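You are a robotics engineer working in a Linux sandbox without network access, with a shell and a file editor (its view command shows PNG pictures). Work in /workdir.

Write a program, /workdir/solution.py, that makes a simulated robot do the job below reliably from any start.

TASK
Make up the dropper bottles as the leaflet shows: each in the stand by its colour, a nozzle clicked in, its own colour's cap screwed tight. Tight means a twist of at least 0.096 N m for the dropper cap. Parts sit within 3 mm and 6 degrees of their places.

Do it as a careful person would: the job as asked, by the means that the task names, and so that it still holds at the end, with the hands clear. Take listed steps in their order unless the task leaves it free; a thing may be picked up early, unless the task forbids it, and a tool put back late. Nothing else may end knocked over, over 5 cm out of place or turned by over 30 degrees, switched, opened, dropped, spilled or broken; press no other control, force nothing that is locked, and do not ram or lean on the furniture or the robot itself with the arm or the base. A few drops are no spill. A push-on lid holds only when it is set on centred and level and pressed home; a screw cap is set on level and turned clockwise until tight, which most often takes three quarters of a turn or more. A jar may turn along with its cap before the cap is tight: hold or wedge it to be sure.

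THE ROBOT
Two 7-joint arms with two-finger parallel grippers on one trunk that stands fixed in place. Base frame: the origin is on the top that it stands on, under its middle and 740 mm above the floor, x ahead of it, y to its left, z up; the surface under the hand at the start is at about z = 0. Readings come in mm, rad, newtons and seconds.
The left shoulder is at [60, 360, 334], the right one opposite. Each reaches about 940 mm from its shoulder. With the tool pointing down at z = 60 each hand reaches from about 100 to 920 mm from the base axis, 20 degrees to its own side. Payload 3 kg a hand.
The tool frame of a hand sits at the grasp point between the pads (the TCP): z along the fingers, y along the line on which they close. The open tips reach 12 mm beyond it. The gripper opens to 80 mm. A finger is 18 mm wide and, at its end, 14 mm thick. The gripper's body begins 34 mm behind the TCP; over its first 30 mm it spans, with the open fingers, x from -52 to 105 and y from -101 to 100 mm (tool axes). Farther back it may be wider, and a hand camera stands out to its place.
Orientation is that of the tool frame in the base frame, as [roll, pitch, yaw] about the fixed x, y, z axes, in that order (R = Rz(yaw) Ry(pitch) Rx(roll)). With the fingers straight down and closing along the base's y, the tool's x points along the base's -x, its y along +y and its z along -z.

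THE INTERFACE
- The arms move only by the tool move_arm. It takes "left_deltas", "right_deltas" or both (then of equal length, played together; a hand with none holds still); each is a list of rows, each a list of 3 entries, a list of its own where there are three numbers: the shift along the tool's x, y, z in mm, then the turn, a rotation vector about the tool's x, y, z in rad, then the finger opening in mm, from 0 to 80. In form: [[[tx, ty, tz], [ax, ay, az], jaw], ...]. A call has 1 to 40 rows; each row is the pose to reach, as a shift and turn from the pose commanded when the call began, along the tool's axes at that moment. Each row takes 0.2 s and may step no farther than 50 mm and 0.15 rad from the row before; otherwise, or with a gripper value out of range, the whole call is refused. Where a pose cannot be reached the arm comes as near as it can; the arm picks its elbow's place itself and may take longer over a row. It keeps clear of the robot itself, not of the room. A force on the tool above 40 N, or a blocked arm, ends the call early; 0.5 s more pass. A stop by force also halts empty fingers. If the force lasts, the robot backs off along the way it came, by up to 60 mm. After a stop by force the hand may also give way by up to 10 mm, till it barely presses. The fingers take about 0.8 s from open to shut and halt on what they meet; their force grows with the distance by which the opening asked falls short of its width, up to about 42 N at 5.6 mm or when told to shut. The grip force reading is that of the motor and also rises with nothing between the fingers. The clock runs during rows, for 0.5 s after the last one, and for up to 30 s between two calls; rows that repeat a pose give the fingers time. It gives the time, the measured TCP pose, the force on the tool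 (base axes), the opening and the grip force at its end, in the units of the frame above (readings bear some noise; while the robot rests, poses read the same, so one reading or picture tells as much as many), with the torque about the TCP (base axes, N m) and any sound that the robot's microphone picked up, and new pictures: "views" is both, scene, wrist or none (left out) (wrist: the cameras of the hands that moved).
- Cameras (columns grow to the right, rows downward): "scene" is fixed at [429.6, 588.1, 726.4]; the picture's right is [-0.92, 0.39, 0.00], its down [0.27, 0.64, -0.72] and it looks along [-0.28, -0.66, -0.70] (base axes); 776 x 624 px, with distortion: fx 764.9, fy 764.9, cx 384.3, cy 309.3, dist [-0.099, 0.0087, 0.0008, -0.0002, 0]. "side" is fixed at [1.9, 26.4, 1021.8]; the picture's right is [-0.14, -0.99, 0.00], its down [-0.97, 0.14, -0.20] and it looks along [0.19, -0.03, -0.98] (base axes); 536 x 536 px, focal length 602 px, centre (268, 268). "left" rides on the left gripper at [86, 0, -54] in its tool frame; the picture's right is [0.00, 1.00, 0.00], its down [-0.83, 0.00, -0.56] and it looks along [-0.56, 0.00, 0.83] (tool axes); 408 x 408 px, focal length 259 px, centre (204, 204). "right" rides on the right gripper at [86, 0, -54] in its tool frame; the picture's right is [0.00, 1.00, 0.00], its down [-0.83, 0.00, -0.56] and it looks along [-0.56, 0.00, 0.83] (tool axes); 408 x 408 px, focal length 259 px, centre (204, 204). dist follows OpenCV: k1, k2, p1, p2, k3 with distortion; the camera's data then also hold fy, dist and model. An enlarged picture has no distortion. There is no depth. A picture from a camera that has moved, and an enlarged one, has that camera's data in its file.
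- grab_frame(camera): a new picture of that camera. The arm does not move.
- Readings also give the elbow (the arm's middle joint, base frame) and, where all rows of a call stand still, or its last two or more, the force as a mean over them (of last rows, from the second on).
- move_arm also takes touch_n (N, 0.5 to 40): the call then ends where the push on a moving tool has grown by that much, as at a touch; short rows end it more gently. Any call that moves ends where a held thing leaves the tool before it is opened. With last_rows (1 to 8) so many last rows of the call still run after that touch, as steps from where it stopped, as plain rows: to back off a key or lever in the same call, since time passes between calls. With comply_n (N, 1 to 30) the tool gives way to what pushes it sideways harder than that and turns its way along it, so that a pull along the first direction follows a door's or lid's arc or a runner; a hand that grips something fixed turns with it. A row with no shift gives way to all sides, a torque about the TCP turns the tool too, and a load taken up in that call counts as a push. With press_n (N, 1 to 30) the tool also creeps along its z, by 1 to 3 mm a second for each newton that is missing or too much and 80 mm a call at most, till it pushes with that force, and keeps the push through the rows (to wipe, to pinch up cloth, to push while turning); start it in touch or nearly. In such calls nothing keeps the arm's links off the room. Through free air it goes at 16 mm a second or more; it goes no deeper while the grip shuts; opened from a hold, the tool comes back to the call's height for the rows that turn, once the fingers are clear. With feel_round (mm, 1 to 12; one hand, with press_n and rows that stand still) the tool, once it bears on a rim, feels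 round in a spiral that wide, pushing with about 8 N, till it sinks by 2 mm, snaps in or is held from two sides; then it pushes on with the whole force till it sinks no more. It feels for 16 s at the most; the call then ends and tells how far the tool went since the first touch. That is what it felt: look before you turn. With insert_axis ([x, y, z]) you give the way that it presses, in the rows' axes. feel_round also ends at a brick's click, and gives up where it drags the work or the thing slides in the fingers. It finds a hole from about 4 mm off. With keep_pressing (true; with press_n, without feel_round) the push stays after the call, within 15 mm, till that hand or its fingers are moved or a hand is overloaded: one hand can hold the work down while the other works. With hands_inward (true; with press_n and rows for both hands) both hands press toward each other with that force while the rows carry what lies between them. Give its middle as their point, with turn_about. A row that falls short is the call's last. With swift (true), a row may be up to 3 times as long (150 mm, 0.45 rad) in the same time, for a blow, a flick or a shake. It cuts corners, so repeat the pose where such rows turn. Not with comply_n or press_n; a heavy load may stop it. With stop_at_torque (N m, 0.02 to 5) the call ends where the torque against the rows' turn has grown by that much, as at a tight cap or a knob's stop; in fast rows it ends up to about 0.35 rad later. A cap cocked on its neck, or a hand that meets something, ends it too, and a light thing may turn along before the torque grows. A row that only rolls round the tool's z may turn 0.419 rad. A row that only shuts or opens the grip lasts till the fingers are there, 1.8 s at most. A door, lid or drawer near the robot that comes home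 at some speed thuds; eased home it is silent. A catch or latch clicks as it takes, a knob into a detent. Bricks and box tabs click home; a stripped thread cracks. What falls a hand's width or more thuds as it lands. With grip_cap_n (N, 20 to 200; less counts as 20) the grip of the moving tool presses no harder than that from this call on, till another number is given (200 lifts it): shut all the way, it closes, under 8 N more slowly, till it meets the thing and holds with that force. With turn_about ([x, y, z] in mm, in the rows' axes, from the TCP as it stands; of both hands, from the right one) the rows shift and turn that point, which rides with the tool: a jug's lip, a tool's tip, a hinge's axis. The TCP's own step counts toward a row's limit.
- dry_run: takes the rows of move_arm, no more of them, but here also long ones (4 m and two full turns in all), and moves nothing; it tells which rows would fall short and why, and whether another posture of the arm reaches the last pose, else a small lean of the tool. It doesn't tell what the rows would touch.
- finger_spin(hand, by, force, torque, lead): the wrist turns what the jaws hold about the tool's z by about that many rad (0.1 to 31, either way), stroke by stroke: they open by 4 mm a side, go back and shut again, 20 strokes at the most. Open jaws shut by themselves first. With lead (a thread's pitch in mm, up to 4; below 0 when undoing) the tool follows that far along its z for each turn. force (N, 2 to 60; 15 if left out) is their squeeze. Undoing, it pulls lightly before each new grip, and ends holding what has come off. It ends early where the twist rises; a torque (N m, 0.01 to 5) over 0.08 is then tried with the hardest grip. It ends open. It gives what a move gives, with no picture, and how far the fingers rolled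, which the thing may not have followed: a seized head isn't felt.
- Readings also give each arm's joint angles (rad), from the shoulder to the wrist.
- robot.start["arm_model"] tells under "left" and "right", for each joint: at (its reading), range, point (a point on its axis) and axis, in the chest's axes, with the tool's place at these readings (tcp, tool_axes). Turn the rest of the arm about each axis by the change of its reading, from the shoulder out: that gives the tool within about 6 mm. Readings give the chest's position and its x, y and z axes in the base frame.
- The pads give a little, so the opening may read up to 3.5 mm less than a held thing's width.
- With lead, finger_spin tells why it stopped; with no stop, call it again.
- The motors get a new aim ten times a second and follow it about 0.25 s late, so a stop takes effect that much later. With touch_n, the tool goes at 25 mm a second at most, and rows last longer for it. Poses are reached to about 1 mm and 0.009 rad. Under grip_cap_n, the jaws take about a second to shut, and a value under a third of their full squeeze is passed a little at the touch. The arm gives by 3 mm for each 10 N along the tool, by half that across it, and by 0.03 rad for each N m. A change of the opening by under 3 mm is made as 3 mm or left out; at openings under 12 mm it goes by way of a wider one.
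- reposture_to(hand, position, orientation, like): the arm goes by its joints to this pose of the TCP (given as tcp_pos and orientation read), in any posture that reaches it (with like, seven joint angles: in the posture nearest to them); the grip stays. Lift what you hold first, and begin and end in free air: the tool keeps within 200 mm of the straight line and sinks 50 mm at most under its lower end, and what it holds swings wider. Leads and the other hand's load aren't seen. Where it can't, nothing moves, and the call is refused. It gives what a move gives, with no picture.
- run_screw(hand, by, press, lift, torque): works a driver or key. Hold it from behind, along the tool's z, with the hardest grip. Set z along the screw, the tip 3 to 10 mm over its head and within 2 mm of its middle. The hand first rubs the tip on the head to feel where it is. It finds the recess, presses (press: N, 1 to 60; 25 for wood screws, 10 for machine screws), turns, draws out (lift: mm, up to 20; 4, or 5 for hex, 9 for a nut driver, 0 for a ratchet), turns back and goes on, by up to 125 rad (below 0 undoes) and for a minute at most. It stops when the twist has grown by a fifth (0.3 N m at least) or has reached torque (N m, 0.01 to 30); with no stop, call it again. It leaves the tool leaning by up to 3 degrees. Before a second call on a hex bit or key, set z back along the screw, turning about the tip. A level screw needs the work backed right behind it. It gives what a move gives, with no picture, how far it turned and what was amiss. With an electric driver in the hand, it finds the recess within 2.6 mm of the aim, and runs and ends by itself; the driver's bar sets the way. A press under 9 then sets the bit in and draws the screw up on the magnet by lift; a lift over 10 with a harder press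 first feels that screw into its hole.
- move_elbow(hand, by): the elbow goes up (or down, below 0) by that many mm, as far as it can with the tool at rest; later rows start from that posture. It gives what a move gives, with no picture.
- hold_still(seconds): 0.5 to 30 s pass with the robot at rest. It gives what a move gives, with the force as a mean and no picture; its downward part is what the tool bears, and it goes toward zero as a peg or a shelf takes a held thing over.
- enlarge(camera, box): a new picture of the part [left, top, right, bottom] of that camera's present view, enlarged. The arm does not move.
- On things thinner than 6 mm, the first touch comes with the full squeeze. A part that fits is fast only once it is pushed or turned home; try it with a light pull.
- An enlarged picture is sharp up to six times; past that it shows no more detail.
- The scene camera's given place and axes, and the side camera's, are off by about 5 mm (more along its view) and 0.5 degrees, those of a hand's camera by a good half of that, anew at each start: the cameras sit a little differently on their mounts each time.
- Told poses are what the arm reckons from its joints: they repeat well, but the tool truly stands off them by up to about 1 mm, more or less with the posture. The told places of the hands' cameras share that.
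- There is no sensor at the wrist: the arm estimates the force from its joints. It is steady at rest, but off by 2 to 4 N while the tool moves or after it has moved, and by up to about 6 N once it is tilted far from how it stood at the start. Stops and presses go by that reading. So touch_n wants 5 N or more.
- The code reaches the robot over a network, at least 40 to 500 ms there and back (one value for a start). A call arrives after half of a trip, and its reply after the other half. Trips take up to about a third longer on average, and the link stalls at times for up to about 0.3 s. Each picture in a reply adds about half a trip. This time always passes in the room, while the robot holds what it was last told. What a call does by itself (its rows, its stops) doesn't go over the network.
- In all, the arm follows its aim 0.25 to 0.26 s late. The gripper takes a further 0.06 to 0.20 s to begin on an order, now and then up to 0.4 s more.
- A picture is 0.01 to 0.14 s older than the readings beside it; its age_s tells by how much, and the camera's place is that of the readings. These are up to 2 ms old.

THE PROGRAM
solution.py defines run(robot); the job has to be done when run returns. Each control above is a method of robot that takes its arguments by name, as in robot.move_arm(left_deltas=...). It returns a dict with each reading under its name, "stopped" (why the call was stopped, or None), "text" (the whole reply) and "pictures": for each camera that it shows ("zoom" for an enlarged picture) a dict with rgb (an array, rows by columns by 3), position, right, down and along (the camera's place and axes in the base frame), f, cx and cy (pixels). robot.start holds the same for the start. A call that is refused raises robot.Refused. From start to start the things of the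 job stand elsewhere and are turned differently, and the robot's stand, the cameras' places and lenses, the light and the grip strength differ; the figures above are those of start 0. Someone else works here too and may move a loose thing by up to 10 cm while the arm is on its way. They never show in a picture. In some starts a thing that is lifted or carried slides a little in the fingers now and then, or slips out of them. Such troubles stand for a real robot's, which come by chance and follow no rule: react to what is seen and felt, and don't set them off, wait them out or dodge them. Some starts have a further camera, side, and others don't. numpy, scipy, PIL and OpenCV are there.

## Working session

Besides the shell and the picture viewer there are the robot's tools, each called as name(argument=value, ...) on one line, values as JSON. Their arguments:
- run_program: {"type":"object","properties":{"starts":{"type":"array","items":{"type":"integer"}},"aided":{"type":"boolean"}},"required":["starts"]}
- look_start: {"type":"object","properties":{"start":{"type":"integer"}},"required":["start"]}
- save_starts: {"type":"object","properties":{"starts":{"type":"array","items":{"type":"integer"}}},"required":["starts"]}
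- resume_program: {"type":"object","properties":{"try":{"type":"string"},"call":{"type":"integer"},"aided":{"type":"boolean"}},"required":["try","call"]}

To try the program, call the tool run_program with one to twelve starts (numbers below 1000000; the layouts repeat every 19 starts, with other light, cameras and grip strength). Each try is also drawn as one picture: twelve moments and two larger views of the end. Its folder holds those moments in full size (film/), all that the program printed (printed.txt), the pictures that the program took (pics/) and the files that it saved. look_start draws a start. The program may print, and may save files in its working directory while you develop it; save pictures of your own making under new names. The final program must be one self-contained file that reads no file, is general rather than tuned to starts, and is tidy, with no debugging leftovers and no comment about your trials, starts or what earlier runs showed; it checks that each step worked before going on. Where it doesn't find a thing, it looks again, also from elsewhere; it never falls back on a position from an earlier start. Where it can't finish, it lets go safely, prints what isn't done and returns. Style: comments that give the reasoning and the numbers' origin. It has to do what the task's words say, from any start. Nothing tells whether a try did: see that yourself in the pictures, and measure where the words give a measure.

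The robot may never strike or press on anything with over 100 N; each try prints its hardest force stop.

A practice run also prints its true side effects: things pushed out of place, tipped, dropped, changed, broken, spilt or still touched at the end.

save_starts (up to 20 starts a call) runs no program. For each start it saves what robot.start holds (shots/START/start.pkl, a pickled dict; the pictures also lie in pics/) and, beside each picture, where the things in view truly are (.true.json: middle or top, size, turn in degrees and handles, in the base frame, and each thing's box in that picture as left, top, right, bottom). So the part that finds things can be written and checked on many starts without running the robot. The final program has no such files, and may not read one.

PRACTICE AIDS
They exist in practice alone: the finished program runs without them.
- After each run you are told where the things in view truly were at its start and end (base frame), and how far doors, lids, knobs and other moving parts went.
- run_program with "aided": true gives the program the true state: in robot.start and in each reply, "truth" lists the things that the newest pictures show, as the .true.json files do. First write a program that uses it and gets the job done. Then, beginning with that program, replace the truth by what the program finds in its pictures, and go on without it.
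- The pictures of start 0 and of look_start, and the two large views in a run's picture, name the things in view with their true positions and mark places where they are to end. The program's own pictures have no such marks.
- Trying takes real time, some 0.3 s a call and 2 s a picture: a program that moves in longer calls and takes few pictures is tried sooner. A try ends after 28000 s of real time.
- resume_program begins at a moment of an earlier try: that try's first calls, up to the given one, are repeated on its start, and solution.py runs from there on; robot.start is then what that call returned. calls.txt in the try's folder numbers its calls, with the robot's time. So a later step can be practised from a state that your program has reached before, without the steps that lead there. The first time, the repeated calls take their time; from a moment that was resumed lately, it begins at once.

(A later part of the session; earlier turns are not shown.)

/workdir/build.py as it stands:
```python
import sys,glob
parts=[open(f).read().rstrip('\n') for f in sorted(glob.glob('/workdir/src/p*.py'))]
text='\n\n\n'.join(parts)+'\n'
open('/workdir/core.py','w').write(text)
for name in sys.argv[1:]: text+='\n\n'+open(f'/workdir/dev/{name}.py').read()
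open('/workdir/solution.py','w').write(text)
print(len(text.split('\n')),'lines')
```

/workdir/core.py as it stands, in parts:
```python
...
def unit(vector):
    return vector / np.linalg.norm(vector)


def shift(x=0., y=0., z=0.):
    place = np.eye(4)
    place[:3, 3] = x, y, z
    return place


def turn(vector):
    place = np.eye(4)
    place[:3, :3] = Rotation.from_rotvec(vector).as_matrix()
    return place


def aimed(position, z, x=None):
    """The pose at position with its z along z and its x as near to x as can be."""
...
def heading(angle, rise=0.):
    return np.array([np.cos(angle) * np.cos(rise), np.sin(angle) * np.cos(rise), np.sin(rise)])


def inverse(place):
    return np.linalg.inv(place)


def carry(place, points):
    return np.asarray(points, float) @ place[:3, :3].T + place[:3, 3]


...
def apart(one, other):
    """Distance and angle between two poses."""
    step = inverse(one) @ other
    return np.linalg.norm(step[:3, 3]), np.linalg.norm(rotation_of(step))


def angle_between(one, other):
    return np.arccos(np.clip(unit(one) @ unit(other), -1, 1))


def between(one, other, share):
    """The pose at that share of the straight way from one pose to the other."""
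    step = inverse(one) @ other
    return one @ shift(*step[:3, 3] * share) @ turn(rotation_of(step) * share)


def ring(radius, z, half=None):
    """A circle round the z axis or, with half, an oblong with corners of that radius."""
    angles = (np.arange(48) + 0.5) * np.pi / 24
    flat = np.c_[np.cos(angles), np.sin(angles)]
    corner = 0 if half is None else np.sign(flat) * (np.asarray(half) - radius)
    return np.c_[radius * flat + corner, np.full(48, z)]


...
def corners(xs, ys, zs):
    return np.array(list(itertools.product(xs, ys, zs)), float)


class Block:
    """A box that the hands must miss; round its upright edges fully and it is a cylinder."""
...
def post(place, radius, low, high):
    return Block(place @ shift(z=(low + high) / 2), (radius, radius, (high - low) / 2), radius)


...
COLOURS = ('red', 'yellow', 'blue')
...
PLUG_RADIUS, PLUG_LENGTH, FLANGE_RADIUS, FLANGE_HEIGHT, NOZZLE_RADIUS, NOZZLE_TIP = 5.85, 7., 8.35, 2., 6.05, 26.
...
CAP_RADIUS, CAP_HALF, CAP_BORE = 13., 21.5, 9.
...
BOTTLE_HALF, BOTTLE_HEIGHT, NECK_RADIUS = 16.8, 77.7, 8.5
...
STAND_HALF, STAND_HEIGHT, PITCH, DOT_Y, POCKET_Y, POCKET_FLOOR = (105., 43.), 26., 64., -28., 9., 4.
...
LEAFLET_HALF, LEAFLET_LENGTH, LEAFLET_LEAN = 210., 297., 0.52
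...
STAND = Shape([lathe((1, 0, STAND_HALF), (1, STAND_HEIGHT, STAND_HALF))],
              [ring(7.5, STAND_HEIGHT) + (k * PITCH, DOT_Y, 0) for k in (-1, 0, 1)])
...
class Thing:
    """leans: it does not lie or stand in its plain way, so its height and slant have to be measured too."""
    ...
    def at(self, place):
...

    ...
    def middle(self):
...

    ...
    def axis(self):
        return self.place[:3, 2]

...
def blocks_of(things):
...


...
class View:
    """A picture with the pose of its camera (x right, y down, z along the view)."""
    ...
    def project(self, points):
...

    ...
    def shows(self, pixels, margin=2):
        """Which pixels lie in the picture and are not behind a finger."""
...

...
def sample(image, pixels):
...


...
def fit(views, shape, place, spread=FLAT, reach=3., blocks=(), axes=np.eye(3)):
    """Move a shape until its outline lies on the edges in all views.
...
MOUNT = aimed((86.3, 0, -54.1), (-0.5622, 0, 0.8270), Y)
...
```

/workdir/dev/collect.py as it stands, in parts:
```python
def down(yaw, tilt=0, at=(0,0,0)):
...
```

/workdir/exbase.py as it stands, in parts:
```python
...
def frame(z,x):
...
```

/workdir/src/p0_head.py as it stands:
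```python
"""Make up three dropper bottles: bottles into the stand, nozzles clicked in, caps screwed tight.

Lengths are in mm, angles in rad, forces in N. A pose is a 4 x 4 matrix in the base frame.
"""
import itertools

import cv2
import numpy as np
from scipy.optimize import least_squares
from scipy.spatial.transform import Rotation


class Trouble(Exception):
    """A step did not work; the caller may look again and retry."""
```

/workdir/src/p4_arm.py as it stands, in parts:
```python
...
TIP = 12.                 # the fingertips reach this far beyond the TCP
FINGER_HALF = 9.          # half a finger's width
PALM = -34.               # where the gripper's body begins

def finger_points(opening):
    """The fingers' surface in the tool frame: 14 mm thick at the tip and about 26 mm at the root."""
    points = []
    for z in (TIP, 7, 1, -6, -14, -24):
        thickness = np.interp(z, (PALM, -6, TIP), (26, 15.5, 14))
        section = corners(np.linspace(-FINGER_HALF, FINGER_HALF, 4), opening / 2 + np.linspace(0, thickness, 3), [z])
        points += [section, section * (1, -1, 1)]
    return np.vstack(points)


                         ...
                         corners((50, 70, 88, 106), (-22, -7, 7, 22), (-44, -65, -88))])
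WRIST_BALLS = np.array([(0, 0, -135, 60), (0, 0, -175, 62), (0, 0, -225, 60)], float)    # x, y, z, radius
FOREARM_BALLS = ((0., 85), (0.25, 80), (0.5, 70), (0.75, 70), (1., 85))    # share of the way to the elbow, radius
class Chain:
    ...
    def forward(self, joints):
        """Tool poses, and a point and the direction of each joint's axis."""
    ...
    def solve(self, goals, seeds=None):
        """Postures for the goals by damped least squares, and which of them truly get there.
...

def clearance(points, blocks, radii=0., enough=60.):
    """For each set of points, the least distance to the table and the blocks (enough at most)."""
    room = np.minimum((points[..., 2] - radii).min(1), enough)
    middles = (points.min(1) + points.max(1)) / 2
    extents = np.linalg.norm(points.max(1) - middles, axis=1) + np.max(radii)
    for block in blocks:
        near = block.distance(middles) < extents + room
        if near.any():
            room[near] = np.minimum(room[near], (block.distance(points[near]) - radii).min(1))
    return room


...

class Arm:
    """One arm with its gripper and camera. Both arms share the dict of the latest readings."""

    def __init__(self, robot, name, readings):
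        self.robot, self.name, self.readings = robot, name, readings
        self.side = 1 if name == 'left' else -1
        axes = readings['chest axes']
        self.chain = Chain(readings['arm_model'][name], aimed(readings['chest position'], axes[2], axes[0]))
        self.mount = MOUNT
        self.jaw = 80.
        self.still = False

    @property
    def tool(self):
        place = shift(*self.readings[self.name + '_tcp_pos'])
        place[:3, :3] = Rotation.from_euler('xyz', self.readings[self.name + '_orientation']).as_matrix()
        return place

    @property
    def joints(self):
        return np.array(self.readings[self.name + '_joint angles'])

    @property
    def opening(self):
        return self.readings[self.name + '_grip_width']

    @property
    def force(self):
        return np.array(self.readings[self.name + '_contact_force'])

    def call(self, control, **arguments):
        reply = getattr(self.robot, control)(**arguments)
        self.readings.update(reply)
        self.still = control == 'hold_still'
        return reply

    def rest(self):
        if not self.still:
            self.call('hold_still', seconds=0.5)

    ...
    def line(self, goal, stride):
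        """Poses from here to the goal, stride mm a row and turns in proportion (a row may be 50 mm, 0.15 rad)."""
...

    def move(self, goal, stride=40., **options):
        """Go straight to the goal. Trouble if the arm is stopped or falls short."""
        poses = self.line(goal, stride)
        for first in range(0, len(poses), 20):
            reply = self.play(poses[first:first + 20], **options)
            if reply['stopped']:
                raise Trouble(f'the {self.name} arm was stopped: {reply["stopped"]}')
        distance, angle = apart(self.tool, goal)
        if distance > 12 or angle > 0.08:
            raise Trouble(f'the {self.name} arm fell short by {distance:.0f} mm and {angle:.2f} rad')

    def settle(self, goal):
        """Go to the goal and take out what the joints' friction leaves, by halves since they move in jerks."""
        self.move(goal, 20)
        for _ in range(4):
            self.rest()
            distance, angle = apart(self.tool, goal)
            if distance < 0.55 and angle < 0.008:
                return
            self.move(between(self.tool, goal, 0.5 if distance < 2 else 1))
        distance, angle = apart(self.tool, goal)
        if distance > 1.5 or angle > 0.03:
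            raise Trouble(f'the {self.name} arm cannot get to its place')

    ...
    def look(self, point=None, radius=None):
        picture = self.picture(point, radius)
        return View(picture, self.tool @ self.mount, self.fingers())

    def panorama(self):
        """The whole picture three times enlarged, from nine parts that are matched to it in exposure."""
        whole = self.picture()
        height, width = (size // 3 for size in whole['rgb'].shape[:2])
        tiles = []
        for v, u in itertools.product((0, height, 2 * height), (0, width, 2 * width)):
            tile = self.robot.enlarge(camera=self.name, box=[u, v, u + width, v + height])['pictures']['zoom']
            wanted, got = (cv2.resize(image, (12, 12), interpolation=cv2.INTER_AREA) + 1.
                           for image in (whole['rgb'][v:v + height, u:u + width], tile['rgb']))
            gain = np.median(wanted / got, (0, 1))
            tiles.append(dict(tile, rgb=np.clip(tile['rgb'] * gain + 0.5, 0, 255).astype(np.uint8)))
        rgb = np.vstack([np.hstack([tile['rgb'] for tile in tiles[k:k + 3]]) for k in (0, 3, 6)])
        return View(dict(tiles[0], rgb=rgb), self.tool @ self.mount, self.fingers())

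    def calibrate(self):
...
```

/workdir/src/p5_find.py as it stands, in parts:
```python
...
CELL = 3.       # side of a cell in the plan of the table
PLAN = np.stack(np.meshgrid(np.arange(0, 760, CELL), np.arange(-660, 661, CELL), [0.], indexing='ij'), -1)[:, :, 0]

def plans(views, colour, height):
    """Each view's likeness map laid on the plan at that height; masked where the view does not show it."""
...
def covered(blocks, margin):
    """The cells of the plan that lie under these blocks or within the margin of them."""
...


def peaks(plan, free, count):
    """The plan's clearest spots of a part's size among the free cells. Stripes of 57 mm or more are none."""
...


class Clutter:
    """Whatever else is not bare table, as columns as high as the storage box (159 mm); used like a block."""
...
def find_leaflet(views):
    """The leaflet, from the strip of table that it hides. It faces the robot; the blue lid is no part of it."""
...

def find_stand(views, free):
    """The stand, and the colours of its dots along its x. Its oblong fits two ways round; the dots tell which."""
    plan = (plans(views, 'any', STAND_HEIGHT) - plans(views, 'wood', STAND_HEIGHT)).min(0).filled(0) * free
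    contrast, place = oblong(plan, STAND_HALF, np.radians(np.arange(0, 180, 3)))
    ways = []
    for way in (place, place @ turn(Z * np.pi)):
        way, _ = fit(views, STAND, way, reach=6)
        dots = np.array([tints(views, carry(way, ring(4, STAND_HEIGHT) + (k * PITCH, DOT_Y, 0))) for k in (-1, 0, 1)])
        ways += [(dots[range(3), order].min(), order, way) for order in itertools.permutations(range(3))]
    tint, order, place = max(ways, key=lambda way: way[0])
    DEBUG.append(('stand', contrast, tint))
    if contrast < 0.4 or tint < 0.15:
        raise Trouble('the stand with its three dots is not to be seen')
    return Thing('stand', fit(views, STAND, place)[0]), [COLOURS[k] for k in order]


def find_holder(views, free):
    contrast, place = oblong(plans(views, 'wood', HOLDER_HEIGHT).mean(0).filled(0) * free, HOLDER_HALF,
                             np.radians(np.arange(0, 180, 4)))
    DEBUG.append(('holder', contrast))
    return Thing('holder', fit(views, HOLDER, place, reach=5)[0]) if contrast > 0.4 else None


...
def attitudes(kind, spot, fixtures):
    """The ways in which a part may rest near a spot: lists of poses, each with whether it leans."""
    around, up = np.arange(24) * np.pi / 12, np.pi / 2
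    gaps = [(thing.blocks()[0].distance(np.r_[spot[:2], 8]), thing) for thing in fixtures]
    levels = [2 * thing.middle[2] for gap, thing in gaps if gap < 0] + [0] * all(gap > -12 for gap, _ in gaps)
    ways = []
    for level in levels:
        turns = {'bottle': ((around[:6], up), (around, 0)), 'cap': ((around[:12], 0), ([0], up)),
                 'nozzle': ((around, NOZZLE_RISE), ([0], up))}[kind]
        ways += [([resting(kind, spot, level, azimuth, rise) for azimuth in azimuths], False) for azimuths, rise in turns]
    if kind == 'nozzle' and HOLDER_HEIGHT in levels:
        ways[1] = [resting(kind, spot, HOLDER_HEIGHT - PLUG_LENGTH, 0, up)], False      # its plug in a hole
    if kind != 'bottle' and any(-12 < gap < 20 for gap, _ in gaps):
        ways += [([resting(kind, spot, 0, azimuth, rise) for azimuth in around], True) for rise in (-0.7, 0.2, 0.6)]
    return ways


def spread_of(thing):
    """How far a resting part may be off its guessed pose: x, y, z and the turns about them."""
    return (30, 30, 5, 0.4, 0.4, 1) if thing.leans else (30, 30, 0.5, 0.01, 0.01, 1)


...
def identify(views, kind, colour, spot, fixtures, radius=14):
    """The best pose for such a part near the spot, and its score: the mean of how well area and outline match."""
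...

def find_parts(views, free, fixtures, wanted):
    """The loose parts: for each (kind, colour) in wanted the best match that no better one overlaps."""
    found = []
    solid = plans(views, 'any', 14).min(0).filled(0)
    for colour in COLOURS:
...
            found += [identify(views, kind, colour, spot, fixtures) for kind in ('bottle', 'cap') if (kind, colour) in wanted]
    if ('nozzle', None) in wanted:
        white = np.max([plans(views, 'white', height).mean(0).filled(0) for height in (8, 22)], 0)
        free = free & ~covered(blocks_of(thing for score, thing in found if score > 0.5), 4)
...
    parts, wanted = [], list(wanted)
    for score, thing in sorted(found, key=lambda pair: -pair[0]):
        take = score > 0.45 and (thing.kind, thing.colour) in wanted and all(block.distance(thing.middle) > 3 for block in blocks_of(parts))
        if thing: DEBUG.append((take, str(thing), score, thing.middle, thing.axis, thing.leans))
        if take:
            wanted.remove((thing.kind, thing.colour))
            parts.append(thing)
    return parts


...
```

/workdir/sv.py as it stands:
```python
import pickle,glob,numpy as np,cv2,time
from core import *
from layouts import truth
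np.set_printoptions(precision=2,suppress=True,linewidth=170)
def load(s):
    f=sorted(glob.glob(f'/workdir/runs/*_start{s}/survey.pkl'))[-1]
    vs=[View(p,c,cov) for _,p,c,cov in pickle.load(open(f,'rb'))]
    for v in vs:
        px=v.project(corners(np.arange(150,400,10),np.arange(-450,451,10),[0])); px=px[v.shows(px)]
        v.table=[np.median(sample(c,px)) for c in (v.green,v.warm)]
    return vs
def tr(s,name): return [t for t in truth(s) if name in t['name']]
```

```bash
cd /workdir && python - <<'E'
s=open('src/p4_arm.py').read()
old=s[s.index('def finger_points'):s.index('WRIST_BALLS = ')]
new='''def finger_points(openings):
    """For each opening, the fingers' surface in the tool frame: 14 mm thick at the tip, about 26 mm at the root."""
    finger = np.vstack([corners(np.linspace(-FINGER_HALF, FINGER_HALF, 4),
                                np.linspace(0, np.interp(z, (PALM, -6, TIP), (26, 15.5, 14)), 3), [z])
                        for z in (TIP, 7, 1, -6, -14, -24)])
    finger = finger + np.reshape(openings, (-1, 1, 1)) / 2 * Y
    return np.concatenate([finger, finger * (1, -1, 1)], 1)


# The rest of the hand, by its least and greatest corners in the tool frame; together they have the told spans.
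HAND_BOXES = np.array([((-32, -101, -100), (32, 101, PALM)),    # body
                       ((-52, -45, -72), (-32, 45, -39)),       # the block on its back
                       ((50, -22, -88), (106, 22, -44))])       # camera
HAND_POINTS = np.vstack([corners(*[np.linspace(low[k], high[k], int((high[k] - low[k]) / 16) + 2) for k in (0, 1)],
                                 (low[2], high[2])) for low, high in HAND_BOXES])
'''
s=s.replace(old,new)
old=s[s.index('def clearance'):s.index('class Arm:')]
new='''def clearance(points, blocks, radii=0., enough=40.):
    """For each set of points, the least distance to the blocks (enough at most)."""
    room = np.full(len(points), enough)
    middles = (points.min(1) + points.max(1)) / 2
    extents = np.linalg.norm(points.max(1) - middles, axis=1) + np.max(radii)
    for block in blocks:
        near = block.distance(middles) < extents + room
        if near.any():
            room[near] = np.minimum(room[near], (block.distance(points[near]) - radii).min(1))
    return room


def placed(tools, points):
    tools = np.asarray(tools)
    return points @ tools[:, :3, :3].transpose(0, 2, 1) + tools[:, None, :3, 3]


def finger_blocks(tool, opening):
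    """Each finger as its end, and its thicker root."""
    return [Block(tool @ shift(0, side * (opening / 2 + half), z), (FINGER_HALF, half, length))
            for side in (-1, 1) for half, z, length in ((7.5, 3, 9), (13, -20, 14))]


def hand_blocks(tool, opening):
    return finger_blocks(tool, opening) + [Block(tool @ shift(*(low + high) / 2), (high - low) / 2)
                                           for low, high in HAND_BOXES] + [post(tool, 50, -270, -100)]


def pointing_down(x, y, z, tilt):
    """A tool pose with the fingers closing along y and tilted toward the robot, so that the camera looks down."""
    return shift(x, y, z) @ turn(Y * (np.pi + tilt))


'''
s=s.replace(old,new)
s=s.replace('''        self.mount = MOUNT
        self.jaw = 80.
        self.still = False
''','''        self.base = post(shift(*self.chain.points[0, :2]), 80, 0, 330)
        self.home = self.chain.solve([pointing_down(340, self.side * 400, 500, 0.3)])[0][0]    # clear of the other arm
        self.mount, self.table = MOUNT, None    # the camera's seat, and the table's colour in its pictures
        self.jaw = 80.
        self.load = None                        # the part that it holds, and the tool's pose in that part's frame
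        self.still = False
''')
s=s.replace('''    def call(self, control, **arguments):
''','''    @property
    def held(self):
        part, hold = self.load
        return part.at(self.tool @ inverse(hold))

    def blocks(self, joints):
        """The whole arm in that posture, for the other arm to miss."""
        tools, points, axes = self.chain.forward(joints[None])
        shoulder, elbow, wrist = points[0, [1, 3, 5]]
        links = [post(aimed(start, end - start), 70, -60, np.linalg.norm(end - start) + 60)
                 for start, end in ((shoulder, elbow), (elbow, wrist))]
        return [self.base, post(aimed(shoulder, axes[0, 1]), 62, -130, 130)] + links + hand_blocks(tools[0], self.opening)

    def call(self, control, **arguments):
''')
s=s.replace('''        self.still = control == 'hold_still'
        return reply
''','''        self.still = control == 'hold_still'
        if self.load and self.opening < 3:
            part, self.load = self.load[0], None
            raise Trouble(f'the {part} slipped out of the {self.name} hand')
        return reply
''')
old=s[s.index('    def move(self'):s.index('    def settle')]
new='''    def follow(self, poses, **options):
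        """Go through the poses. Trouble if the arm is stopped or falls short."""
        for first in range(0, len(poses), 20):
            reply = self.play(poses[first:first + 20], **options)
            if reply['stopped']:
                raise Trouble(f'the {self.name} arm was stopped: {reply["stopped"]}')
        distance, angle = apart(self.tool, poses[-1])
        if distance > 12 or angle > 0.08:
            raise Trouble(f'the {self.name} arm fell short by {distance:.0f} mm and {angle:.2f} rad')

    def move(self, goal, stride=30., **options):
        self.follow(self.line(goal, stride), **options)

'''
s=s.replace(old,new)
s=s.replace('''    def settle(self, goal):
        """Go to the goal and take out what the joints' friction leaves, by halves since they move in jerks."""
        self.move(goal, 20)
''','''    def settle(self, goal, **options):
        """Go to the goal and take out what the joints' friction leaves, by halves since they move in jerks."""
        self.move(goal, 20, **options)
''')
s=s.replace("return View(picture, self.tool @ self.mount, self.fingers())","return View(picture, self.tool @ self.mount, self.fingers(), self.table)")
s=s.replace('''        return View(dict(tiles[0], rgb=rgb), self.tool @ self.mount, self.fingers())
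''','''        view = View(dict(tiles[0], rgb=rgb), self.tool @ self.mount, self.fingers(), self.table)
        if self.table is None:      # most of the strip in front of the robot is bare table
            pixels = view.project(corners(np.arange(150, 400, 10), np.arange(-450, 451, 10), [0]))
            view.table = self.table = [np.median(sample(channel, pixels[view.shows(pixels)]))
                                       for channel in (view.green, view.warm)]
        return view
''')
open('src/p4_arm.py','w').write(s)

s=open('src/p5_find.py').read()
s=s.replace('''def find_stand(views, free):
    """The stand, and the colours of its dots along its x. Its oblong fits two ways round; the dots tell which."""
''','''def find_stand(views, free, known=None):
    """The stand, and the colours of its dots along its x. Its oblong fits two ways round; the dots tell which."""
''')
s=s.replace('''        ways += [(dots[range(3), order].min(), order, way) for order in itertools.permutations(range(3))]
    tint, order, place = max(ways, key=lambda way: way[0])
    DEBUG.append(('stand', contrast, tint))
    if contrast < 0.4 or tint < 0.15:
        raise Trouble('the stand with its three dots is not to be seen')
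    return Thing('stand', fit(views, STAND, place)[0]), [COLOURS[k] for k in order]
''','''        ways += [(dots[range(3), [COLOURS.index(colour) for colour in order]].min(), order, way)
                 for order in ([known] if known else itertools.permutations(COLOURS))]
    tint, order, place = max(ways, key=lambda way: way[0])
    if contrast < 0.4 or tint < 0.15:
        raise Trouble('the stand with its three dots is not to be seen')
    return Thing('stand', fit(views, STAND, place)[0]), order
''')
s=s.replace("    DEBUG.append(('holder', contrast))\n","")
s=s.replace('''    levels = [2 * thing.middle[2] for gap, thing in gaps if gap < 0] + [0] * all(gap > -12 for gap, _ in gaps)
''','''    levels = [round(2 * thing.middle[2]) for gap, thing in gaps if gap < 0] + [0] * all(gap > -12 for gap, _ in gaps)
''')
s=s.replace('''    return (30, 30, 5, 0.4, 0.4, 1) if thing.leans else (30, 30, 0.5, 0.01, 0.01, 1)
''','''    if thing.leans:
        return 30, 30, 5, 0.4, 0.4, 1
    return 30, 30, 0.3, 0.005, 0.005, float(thing.kind == 'bottle' or abs(thing.axis[2]) < 0.9)
''')
a=s.index('def find_parts')
s=s[:a]+'''def right_way_round(views, cap):
    """A cap's pose with its z toward the closed end: inside its rim the open end is darker by a third or more."""
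    votes = 0
    for view, end in itertools.product(views, (-1, 1)):
        rim, bore = (view.project(carry(cap.place, ring(radius, end * CAP_HALF))) for radius in (11, 4))
        facing = end * cap.axis @ unit(view.eye - cap.middle - end * CAP_HALF * cap.axis)
        if facing > 0.15 and view.shows(rim).all():
            rim, bore = (np.log(np.median(sample(view.rgb, pixels).max(1)) + 8.) for pixels in (rim, bore))
            DEBUG.append(('end', end, facing, rim - bore))
            votes -= end * facing ** 2 * np.clip(rim - bore - 0.2, -0.2, 0.2)
    return cap.place @ turn(Y * np.pi) if votes < 0 else cap.place


def find_parts(views, free, fixtures, wanted):
    """The loose parts: for each (kind, colour) in wanted the best match that no better one overlaps."""
    found = []
    solid = plans(views, 'any', 14).min(0).filled(0)
    for colour in COLOURS:
        for spot in peaks(solid * plans(views, colour, 14).mean(0).filled(0), free, 4):
            found += [identify(views, kind, colour, spot, fixtures) for kind in ('bottle', 'cap')
                      if (kind, colour) in wanted]
    if ('nozzle', None) in wanted:
        white = np.max([plans(views, 'white', height).mean(0).filled(0) for height in (8, 22)], 0)
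        free = free & ~covered(blocks_of(thing for score, thing in found if score > MATCH), 4)
        found += [identify(views, 'nozzle', None, spot, fixtures) for spot in peaks(white, free, 12)]
    parts, wanted = [], list(wanted)
    for score, thing in sorted(found, key=lambda pair: -pair[0]):
        if thing: DEBUG.append((str(thing), score, thing.middle, thing.axis, thing.leans))
        if (score > MATCH and (thing.kind, thing.colour) in wanted
                and all(block.distance(thing.middle) > 3 for block in blocks_of(parts))):
            wanted.remove((thing.kind, thing.colour))
            if thing.kind == 'cap':
                thing.place = right_way_round(views, thing)
            parts.append(thing)
    return parts


DEBUG = []
STEPS = ('bottle', 'nozzle', 'cap')
# Height of each part's origin over the table when it is in place. A tight cap's rim is 12.8 mm under the mouth.
MOUTH = POCKET_FLOOR + BOTTLE_HEIGHT
SEAT_HEIGHT = {'bottle': POCKET_FLOOR, 'nozzle': MOUTH, 'cap': MOUTH - 12.8 + CAP_HALF}
# The robot's trunk with its foot, and the mounting plates of the arms.
ROBOT = [post(shift(), 58, 0, 120), post(shift(), 40, 0, 1100)] + [Block(shift(20, y), (85, 98, 25), 30) for y in (-360, 360)]


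class Table:
    """What is where, and how many of the steps each colour has had."""

    def __init__(self):
        self.leaflet = self.clutter = self.stand = self.holder = self.dots = None
        self.parts = []
        self.stage = dict.fromkeys(COLOURS, 0)

    @property
    def fixtures(self):
        return [thing for thing in (self.stand, self.holder) if thing]

    def seat(self, kind, colour):
        return self.stand.place @ shift((self.dots.index(colour) - 1) * PITCH, POCKET_Y, SEAT_HEIGHT[kind])

    def fitted(self, colour):
        return [Thing(kind, self.seat(kind, colour), colour) for kind in STEPS[:self.stage[colour]]]

    def things(self, but=None):
        """All things on the table but that part, or but those in the pocket of that colour."""
        fitted = [thing for colour in COLOURS if colour != but for thing in self.fitted(colour)]
        return self.fixtures + fitted + [part for part in self.parts if part is not but]

    def blocks(self, but=None):
        if self.leaflet is None:
            return ROBOT
        return ROBOT + [self.clutter] + blocks_of([self.leaflet] + self.things(but))

    def wanted(self):
        return [(kind, None if kind == 'nozzle' else colour) for colour in COLOURS for kind in STEPS[self.stage[colour]:]]

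    def missing(self, kind, colour):
        """Whether fewer such parts lie about than are still needed."""
        key = kind, None if kind == 'nozzle' else colour
        return sum((part.kind, part.colour) == key for part in self.parts) < self.wanted().count(key)

    def read(self, views):
        """Take everything anew from views of the whole table."""
        leaflet = find_leaflet(views)
        behind = covered([Block(leaflet.place @ shift(200), (200, LEAFLET_HALF, 1))], 8)
        robot = covered(ROBOT + [post(shift(60, y), 80, 0, 330) for y in (-360, 360)], 4)
        free = ~behind & ~robot & (PLAN[..., 0] < leaflet.place[0, 3] + 200)
        self.stand, self.dots = find_stand(views, free, self.dots)
        self.holder = find_holder(views, free)
        # The table shows through the box's walls, so the box counts by its lid.
        cells = (plans(views, 'any', 0).min(0).filled(1) > 0.4) & ~behind & ~robot & ~covered(blocks_of(self.fixtures), 8)
        self.leaflet, self.clutter = leaflet, Clutter(cells | (plans(views, 'blue', 155).min(0).filled(0) > 0.4))
        free &= (self.clutter.distances > 9) & ~covered(self.stand.blocks(), 2)
        before, self.parts = self.parts, find_parts(views, free, self.fixtures, self.wanted())
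        for k, part in enumerate(self.parts):   # what has not moved keeps its pose, which may come from a closer look
            for old in before:
                along = part.axis @ old.axis
                if (str(old) == str(part) and np.linalg.norm(old.middle - part.middle) < 2.5
                        and (abs(along) if part.kind == 'cap' else along) > 0.99):
                    self.parts[k] = old
'''
s=s.replace("PLAN = np.stack(","MATCH = 0.55    # the least score of a part: true ones reach 0.6 to 0.95, chance likenesses seldom 0.5\nPLAN = np.stack(")
open('src/p5_find.py','w').write(s)
E
cat > src/p6_plan.py <<'E'
# ---------------------------------------------------------------- planning

STANDOFF = 90.      # a straight approach along the fingers begins this far back
SKIM = 1.           # the fingertips stay this far over what a part lies on
LIFT = 40.          # enough to clear the stand, the holder and whatever lies beside the part
# A part is put in by a grasp from the top along its axis: the TCP's height in the part's frame, and the width there.
# The fingertips end 0.8 mm over the nozzle's flange, at the cap's middle, and 16 mm over the stand for a bottle.
TOP_GRASP = {'nozzle': (FLANGE_HEIGHT + TIP + 0.8, 2 * NOZZLE_RADIUS), 'cap': (13.5, 2 * CAP_RADIUS),
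             'bottle': (50., 2 * BOTTLE_HALF)}
# A lying part is taken by its lower end, to leave the top to the other hand: the height that the fingers stay under
# in the part's frame, how deep they reach beside the axis, the width there, and the slants that keep the hands apart.
END_GRASP = {'nozzle': (-1, 6, 2 * PLUG_RADIUS, (0, -0.27)), 'cap': (-1, 12, 2 * CAP_RADIUS, (0, -0.25, -0.45)),
             'bottle': (28, 12, 2 * BOTTLE_HALF, (0, -0.3))}
# How far over its seat a part hovers, so that it does not hide the seat, and where it is about to go in.
HOVER = {'bottle': 70., 'nozzle': 35., 'cap': 60.}
ENTRY = {'bottle': 27., 'nozzle': 13., 'cap': 17.}

# use: 'fit' if the part can be put in with this grasp, 'give' if it can be handed over, 'move' if only set down again.
# hold: the tool's pose in the part's frame.
Grasp = namedtuple('Grasp', 'use hold width opening cost')
Way = namedtuple('Way', 'arm grasp joints cost')


def top_hold(kind, roll, pitch=0.):
    return shift(z=TOP_GRASP[kind][0]) @ turn(Z * roll) @ turn(Y * (np.pi + pitch))


def rolls(kind):
    return np.linspace(0, 2 * np.pi, 4 if kind == 'bottle' else 24, endpoint=False)


def lowest(part):
    return carry(part.place, np.vstack(part.shape.pieces))[:, 2].min()


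def skimming(tool, level):
    """The tool pose, drawn back along the fingers if their tips would come too near that level."""
    tips = tool[2, 3] + TIP * tool[2, 2] - FINGER_HALF * abs(tool[2, 0])
    return tool @ shift(z=min(tips - level - SKIM, 0) / abs(tool[2, 2]))


def pinch(part, height, azimuth, lean):
    """A tool pose over that point of a part's axis, with the fingers closing along the azimuth and leaning across it."""
    tool = shift(*carry(part.place, (0, 0, height))) @ turn(Z * (azimuth - np.pi / 2)) @ turn(Y * (np.pi + lean))
    return skimming(tool @ shift(z=-4), lowest(part))


def grasps(part):
    """All grasps of a part as it rests, whether or not there is room for them."""
    kind, found = part.kind, []
    azimuth, rise = np.arctan2(part.axis[1], part.axis[0]), np.arcsin(np.clip(part.axis[2], -1, 1))
    if rise > 1.4:
        for roll, pitch in itertools.product(rolls(kind), np.arange(-3, 4) * 0.25 if kind == 'bottle' else [0]):
            found.append(('fit', top_hold(kind, roll, pitch), TOP_GRASP[kind][1], 4 * abs(pitch)))
    elif rise < -1.4 and kind == 'cap':
        found += [('give', turn(Y * np.pi) @ top_hold(kind, roll), 2 * CAP_RADIUS, 0) for roll in rolls(kind)]
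    elif not part.leans:
        limit, depth, width, slants = END_GRASP[kind]
        for slant in slants:
            height = limit - FINGER_HALF / np.cos(slant) - depth * abs(np.tan(slant))
            tool = pinch(part, height, azimuth + np.pi / 2, slant - rise)
            found.append(('give', inverse(part.place) @ tool, width, 6 * abs(slant)))
    # To be moved out of a tight spot, a part may be pinched across, lengthwise or, if it is a nozzle, in between.
    points = carry(part.place, np.vstack(part.shape.pieces))
    skews = np.arange(12) * np.pi / 6 if kind == 'nozzle' or abs(rise) > 1.4 else np.arange(4) * np.pi / 2
    for skew, lean, aside in itertools.product(skews, (-0.4, -0.2, 0, 0.2, 0.4), (-4, 0, 4)):
        if kind != 'bottle' or abs(rise) < 0.2:
            tool = pinch(part, 2 if kind == 'nozzle' else part.shape.middle[2], azimuth + np.pi / 2 + skew, lean)
            x, y, _ = carry(inverse(tool @ shift(aside)), points).T
            y = y[np.abs(x) < FINGER_HALF + 1.5]
            if len(y) and np.ptp(y) < 60:
                tool = tool @ shift(aside, (y.min() + y.max()) / 2)
                cost = 3 * abs(np.sin(skew)) + 2 * abs(lean) + abs(aside) / 8
                found.append(('move', inverse(part.place) @ tool, np.ptp(y), cost))
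    return [Grasp(use, hold, width, width + play, cost + extra)
            for use, hold, width, cost in found for play, extra in ((12, 0), (6, 1.5))]


def hand_room(tools, openings, blocks):
    """Room round the fingers and round the rest of the hand. The fingertips may skim the table."""
    fingers, hand = placed(tools, finger_points(openings)), placed(tools, HAND_POINTS)
    return (np.where(fingers[..., 2].min(1) > SKIM / 2, clearance(fingers, blocks), -1),
            np.minimum(clearance(hand, blocks), hand[..., 2].min(1)))


def arm_room(arm, joints, blocks):
    balls, radii = arm.chain.balls(joints)
    return np.minimum(clearance(balls, blocks, radii), (balls[..., 2] - radii).min(1))


def postures(arm, paths, openings, blocks):
    """For short paths of tool poses (path, pose): the joints at the last pose and a cost, infinite if it can't be done.

    The fingers need 1.5 mm, since they go where things were measured closely; hand and arm need 4 mm.
    """
    paths = np.asarray(paths)
    openings = np.broadcast_to(openings, len(paths))
    joints, costs = np.zeros((len(paths), 7)), np.zeros(len(paths))
    for step in range(paths.shape[1]):
        alive = np.isfinite(costs)
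        if alive.any():
            fingers, hand = hand_room(paths[alive, step], openings[alive], blocks)
            tight = 6 * (1 - np.minimum(fingers, 6) / 6) + 4 * (1 - np.minimum(hand, 16) / 16)
            costs[alive] = np.where((fingers > 1.5) & (hand > 4), np.maximum(costs[alive], tight), np.inf)
    strain = np.zeros(len(paths))
    for step in range(paths.shape[1]):
        alive = np.isfinite(costs)
        if alive.any():
            found, reached = arm.chain.solve(paths[alive, step], joints[alive] if step else None)
            spare = np.minimum(found - arm.chain.low, arm.chain.high - found).min(1)
            strain[alive] = np.maximum(strain[alive], 5 * (1 - spare / 0.35))
            costs[alive] += np.where(reached & (spare > 0.08) & (arm_room(arm, found, blocks) > 4), 0, np.inf)
            joints[alive] = found
    return joints, costs + strain


def approach_path(tool, lift=LIFT):
    return [tool, shift(z=lift) @ tool, tool @ shift(z=-20), tool @ shift(z=-50), tool @ shift(z=-STANDOFF)]


def ways_to_take(arm, part, uses, blocks):
    """The grasps for these uses that the arm has room for."""
    options = [grasp for grasp in grasps(part) if grasp.use in uses]
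    if not options:
        return []
    joints, costs = postures(arm, [approach_path(part.place @ grasp.hold) for grasp in options],
                             [grasp.opening for grasp in options], blocks)
    return [Way(arm, grasp, posture, cost + grasp.cost + 0.2 * np.abs(posture - arm.home).max())
            for grasp, posture, cost in zip(options, joints, costs) if np.isfinite(cost)]


def ways_to_seat(arm, kind, hold, seat, blocks):
    """For each turn of the part about its seat's axis: its pose there, the joints as it hovers, and the cost."""
    places = [seat @ turn(Z * roll) for roll in rolls(kind)]
    paths = [[tool, tool @ shift(z=-60), shift(z=ENTRY[kind]) @ tool, shift(z=HOVER[kind]) @ tool]
             for tool in places @ hold]
    return (places, *postures(arm, paths, TOP_GRASP[kind][1] + 14, blocks))


def meeting(giver, taker, near, blocks):
    """Where to hand the giver's load over: both postures and the taker's hold.

    The hands lean toward each other by the same angle. Low is best, since a part that slips then does not roll far.
    """
    part, hold = giver.load
    behind = -hold[:3, 2]
    rise = np.pi / 2 - angle_between(behind, Z) / 2
    spin = turn(-Z * np.arctan2(behind[1], behind[0]))          # brings the giver to the part's upper side
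    hand = np.arctan2(behind[1], behind[0])
    # Crossed fingers straighten a nozzle both ways; thicker parts leave room only for parallel ones.
    crossed = part.kind == 'nozzle' or behind[2] < -0.9
    if behind[2] < -0.9:
        hand = np.arctan2(hold[1, 0], hold[0, 0])
        spin = turn(-Z * hand)
    holds = [top_hold(part.kind, hand + roll) for roll in ((np.pi / 2, -np.pi / 2) if crossed else (0,))]
    places = np.array([aimed(spot, heading(taker.side * np.pi / 2 + skew, rise), Z) @ spin
                       for spot in corners((270, 330, 390), np.arange(-280, 281, 70), (110, 160, 230, 320))
                       for skew in (-0.5, 0, 0.5)])
    giving, costs = postures(giver, (places @ hold)[:, None], giver.opening + 8, blocks + [taker.base])
    costs += places[:, 2, 3] / 25 + sum(np.linalg.norm(places[:, :2, 3] - spot[:2], axis=1) for spot in near) / 150
    best = np.argsort(costs)[:min(60, np.isfinite(costs).sum())]
    options = []
    for grasp in holds:
        paths = [[tool, tool @ shift(z=-STANDOFF)] for tool in places[best] @ grasp]
        taking, more = postures(taker, np.reshape(paths, (-1, 2, 4, 4)), TOP_GRASP[part.kind][1] + 12, blocks + [giver.base])
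        # The taker's camera should have the table behind the part, not the pale leaflet, so it had better face the robot.
        more += (places[best] @ grasp)[:, 0, 0] < -0.5
        options += zip(costs[best] + more, giving[best], taking, [grasp] * len(best))
    if not options or not np.isfinite(min(option[0] for option in options)):
        raise Trouble(f'there is no room to hand the {part} over')
    return min(options, key=lambda option: option[0])[1:]


def free_places(part, blocks):
    """Poses in which a part may be set down as it now rests, turned every way; roomy and near ones first."""
    spots = corners(np.arange(220, 461, 30), np.arange(-390, 391, 30), [10])
    low, high = (clearance(spots[:, None] + (0, 0, z), blocks, enough=150.) for z in (0, 60))
    high = np.sqrt(np.maximum(high ** 2 - 0., 0))
    costs = np.maximum(70 - low, 0) / 8 + (150 - high) / 20 + np.linalg.norm(spots - part.middle, axis=1) / 150
    level = shift(-part.middle[0], -part.middle[1], -lowest(part)) @ part.place
    for spot in spots[low > 45][np.argsort(costs[low > 45])]:
        yield np.array([shift(*spot[:2]) @ turn(Z * angle) @ level for angle in np.arange(8) * np.pi / 4])


def leg(arm, start, end, upright):
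    """Postures and tool poses on the way by the joints, in steps that fit a row. upright: an axis to keep vertical."""
    count = int(np.abs(end - start).sum() / 0.1) + 2
    joints = np.linspace(start, end, count)
    tools = arm.chain.forward(joints)[0]
    if upright is not None:
        for tool in tools:
            tool[:3, :3] = turn(np.cross(tool[:3, :3] @ upright, Z))[:3, :3] @ tool[:3, :3]
    return joints, tools


def route(arm, goal, blocks):
    """The legs of the lowest way to a posture that keeps 25 mm of room, or near its ends as much as those have."""
    ends = np.array([arm.joints, goal])
    tools = arm.chain.forward(ends)[0]
    load, upright = np.zeros((1, 3)), None
    if arm.load:
        part, hold = arm.load
        load = carry(inverse(hold), np.vstack(part.shape.pieces)[::5])
        if part.kind == 'bottle' and min((tool @ inverse(hold))[2, 2] for tool in tools) > 0.95:
            upright = inverse(hold)[:3, 2]      # an open bottle is carried level
    options = []
    for height, by_home in ((0, False), (130, False), (180, False), (250, False), (340, False), (250, True), (0, True)):
        raised, reached = arm.chain.solve([shift(z=max(height - tool[2, 3], 0)) @ tool for tool in tools], ends)
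        stops = [ends[0]] + [raised[0]] * bool(reached[0] and height > tools[0, 2, 3] + 10) + [arm.home] * by_home
        stops += [raised[1]] * bool(reached[1] and height > tools[1, 2, 3] + 10) + [goal]
        legs = [leg(arm, start, end, upright) for start, end in zip(stops, stops[1:])]
        joints, poses = (np.concatenate(column) for column in zip(*legs))
        points = placed(poses, np.vstack([finger_points(arm.opening)[0], HAND_POINTS, load]))
        room = np.min([clearance(points, blocks), points[..., 2].min(1), arm_room(arm, joints, blocks)], 0)
        gone = np.r_[0, np.cumsum(np.linalg.norm(np.diff(points, axis=0), axis=2).max(1))]
        slack = (room - np.minimum(25, np.minimum(room[0] + gone / 8, room[-1] + gone[::-1].cumsum() * 0 + (gone[-1] - gone) / 8) - 3)).min()
        if slack >= 0:
            return legs, upright is not None
        if room.min() > min(room[0], room[-1], 8) - 1:
            options.append((slack, legs))
    if not options:
        raise Trouble(f'there is no free way for the {arm.name} arm')
    return max(options, key=lambda option: option[0])[1], upright is not None
E
sed -i 's/^import itertools$/import itertools\nfrom collections import namedtuple/' src/p0_head.py
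python - <<'E'
s=open('/workdir/src/p6_plan.py').read()
s=s.replace("room[-1] + gone[::-1].cumsum() * 0 + (gone[-1] - gone) / 8","room[-1] + (gone[-1] - gone) / 8").replace("    high = np.sqrt(np.maximum(high ** 2 - 0., 0))\n","")
open('/workdir/src/p6_plan.py','w').write(s)
E
python build.py
cat > t_find.py <<'E'
from sv import *
import sys,core
for s in map(int,sys.argv[1:]):
    vs=load(s); t0=time.time(); DEBUG.clear(); T=Table(); T.read(vs)
    print('==',s,round(time.time()-t0,1),len(T.parts),end=' ')
    for p in T.parts:
        t=min(tr(s,p.kind),key=lambda t:np.linalg.norm(t['centre']-p.middle)); e=np.linalg.norm(t['centre']-p.middle); tilt=np.degrees(np.arccos(p.axis[2]))
        if e>2.5 or abs(tilt-t['tilt'])>4 or p.leans: print('|',p,round(e,1),round(tilt),t['tilt'],p.leans,end=' ')
    print([f'{d[2]:.2f}:{d[3]:.2f}' for d in DEBUG if d[0]=='end'])
    pickle.dump(T,open(f'v/world{s}.pkl','wb'))
E
python t_find.py 0 1 2 3 4 5 6 7 8 9 10 11
```

```text
1294 lines
== 0 6.3 9 ['0.51:-0.03', '0.35:0.02', '0.43:0.27', '0.53:0.25', '0.16:-0.03', '0.30:0.40']
== 1 6.8 9 ['0.50:-0.03', '0.16:0.31', '0.42:-0.02', '0.53:-0.03', '0.17:0.71', '0.30:-0.10']
== 2 6.3 9 ['0.24:0.14', '0.18:0.05', '0.39:-0.04', '0.30:0.89', '0.20:0.09']
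== 3 6.5 9 ['0.22:0.63', '0.18:-0.11']
== 4 7.3 9 | nozzle 0.9 60 59 True ['0.54:-0.03', '0.37:0.00', '0.33:-0.05', '0.53:0.01', '0.21:0.05']
== 5 6.1 9 ['0.25:0.35', '0.36:0.90', '0.19:0.34']
== 6 6.9 9 ['0.32:-0.04', '0.27:0.00', '0.59:-0.00', '0.37:-0.08', '0.49:0.58', '0.31:0.04']
== 7 7.8 9 ['0.53:0.45', '0.36:0.53', '0.49:0.88', '0.25:0.07', '0.22:0.62', '0.48:-0.10', '0.19:0.88', '0.25:-0.04']
== 8 7.9 9 | nozzle 0.5 100 106 True ['0.50:-0.02', '0.23:1.07', '0.24:-0.09', '0.57:0.68', '0.36:0.41', '0.30:-0.03', '0.41:0.66']
== 9 7.0 9 | nozzle 2.0 102 103 True ['0.50:0.61', '0.60:0.56', '0.38:0.41']
== 10 7.1 9 ['0.42:-0.02', '0.29:0.03', '0.18:0.00']
== 11 6.7 9 ['0.33:-0.01', '0.67:0.61', '0.50:0.45', '0.20:-0.04', '0.36:0.50']
```

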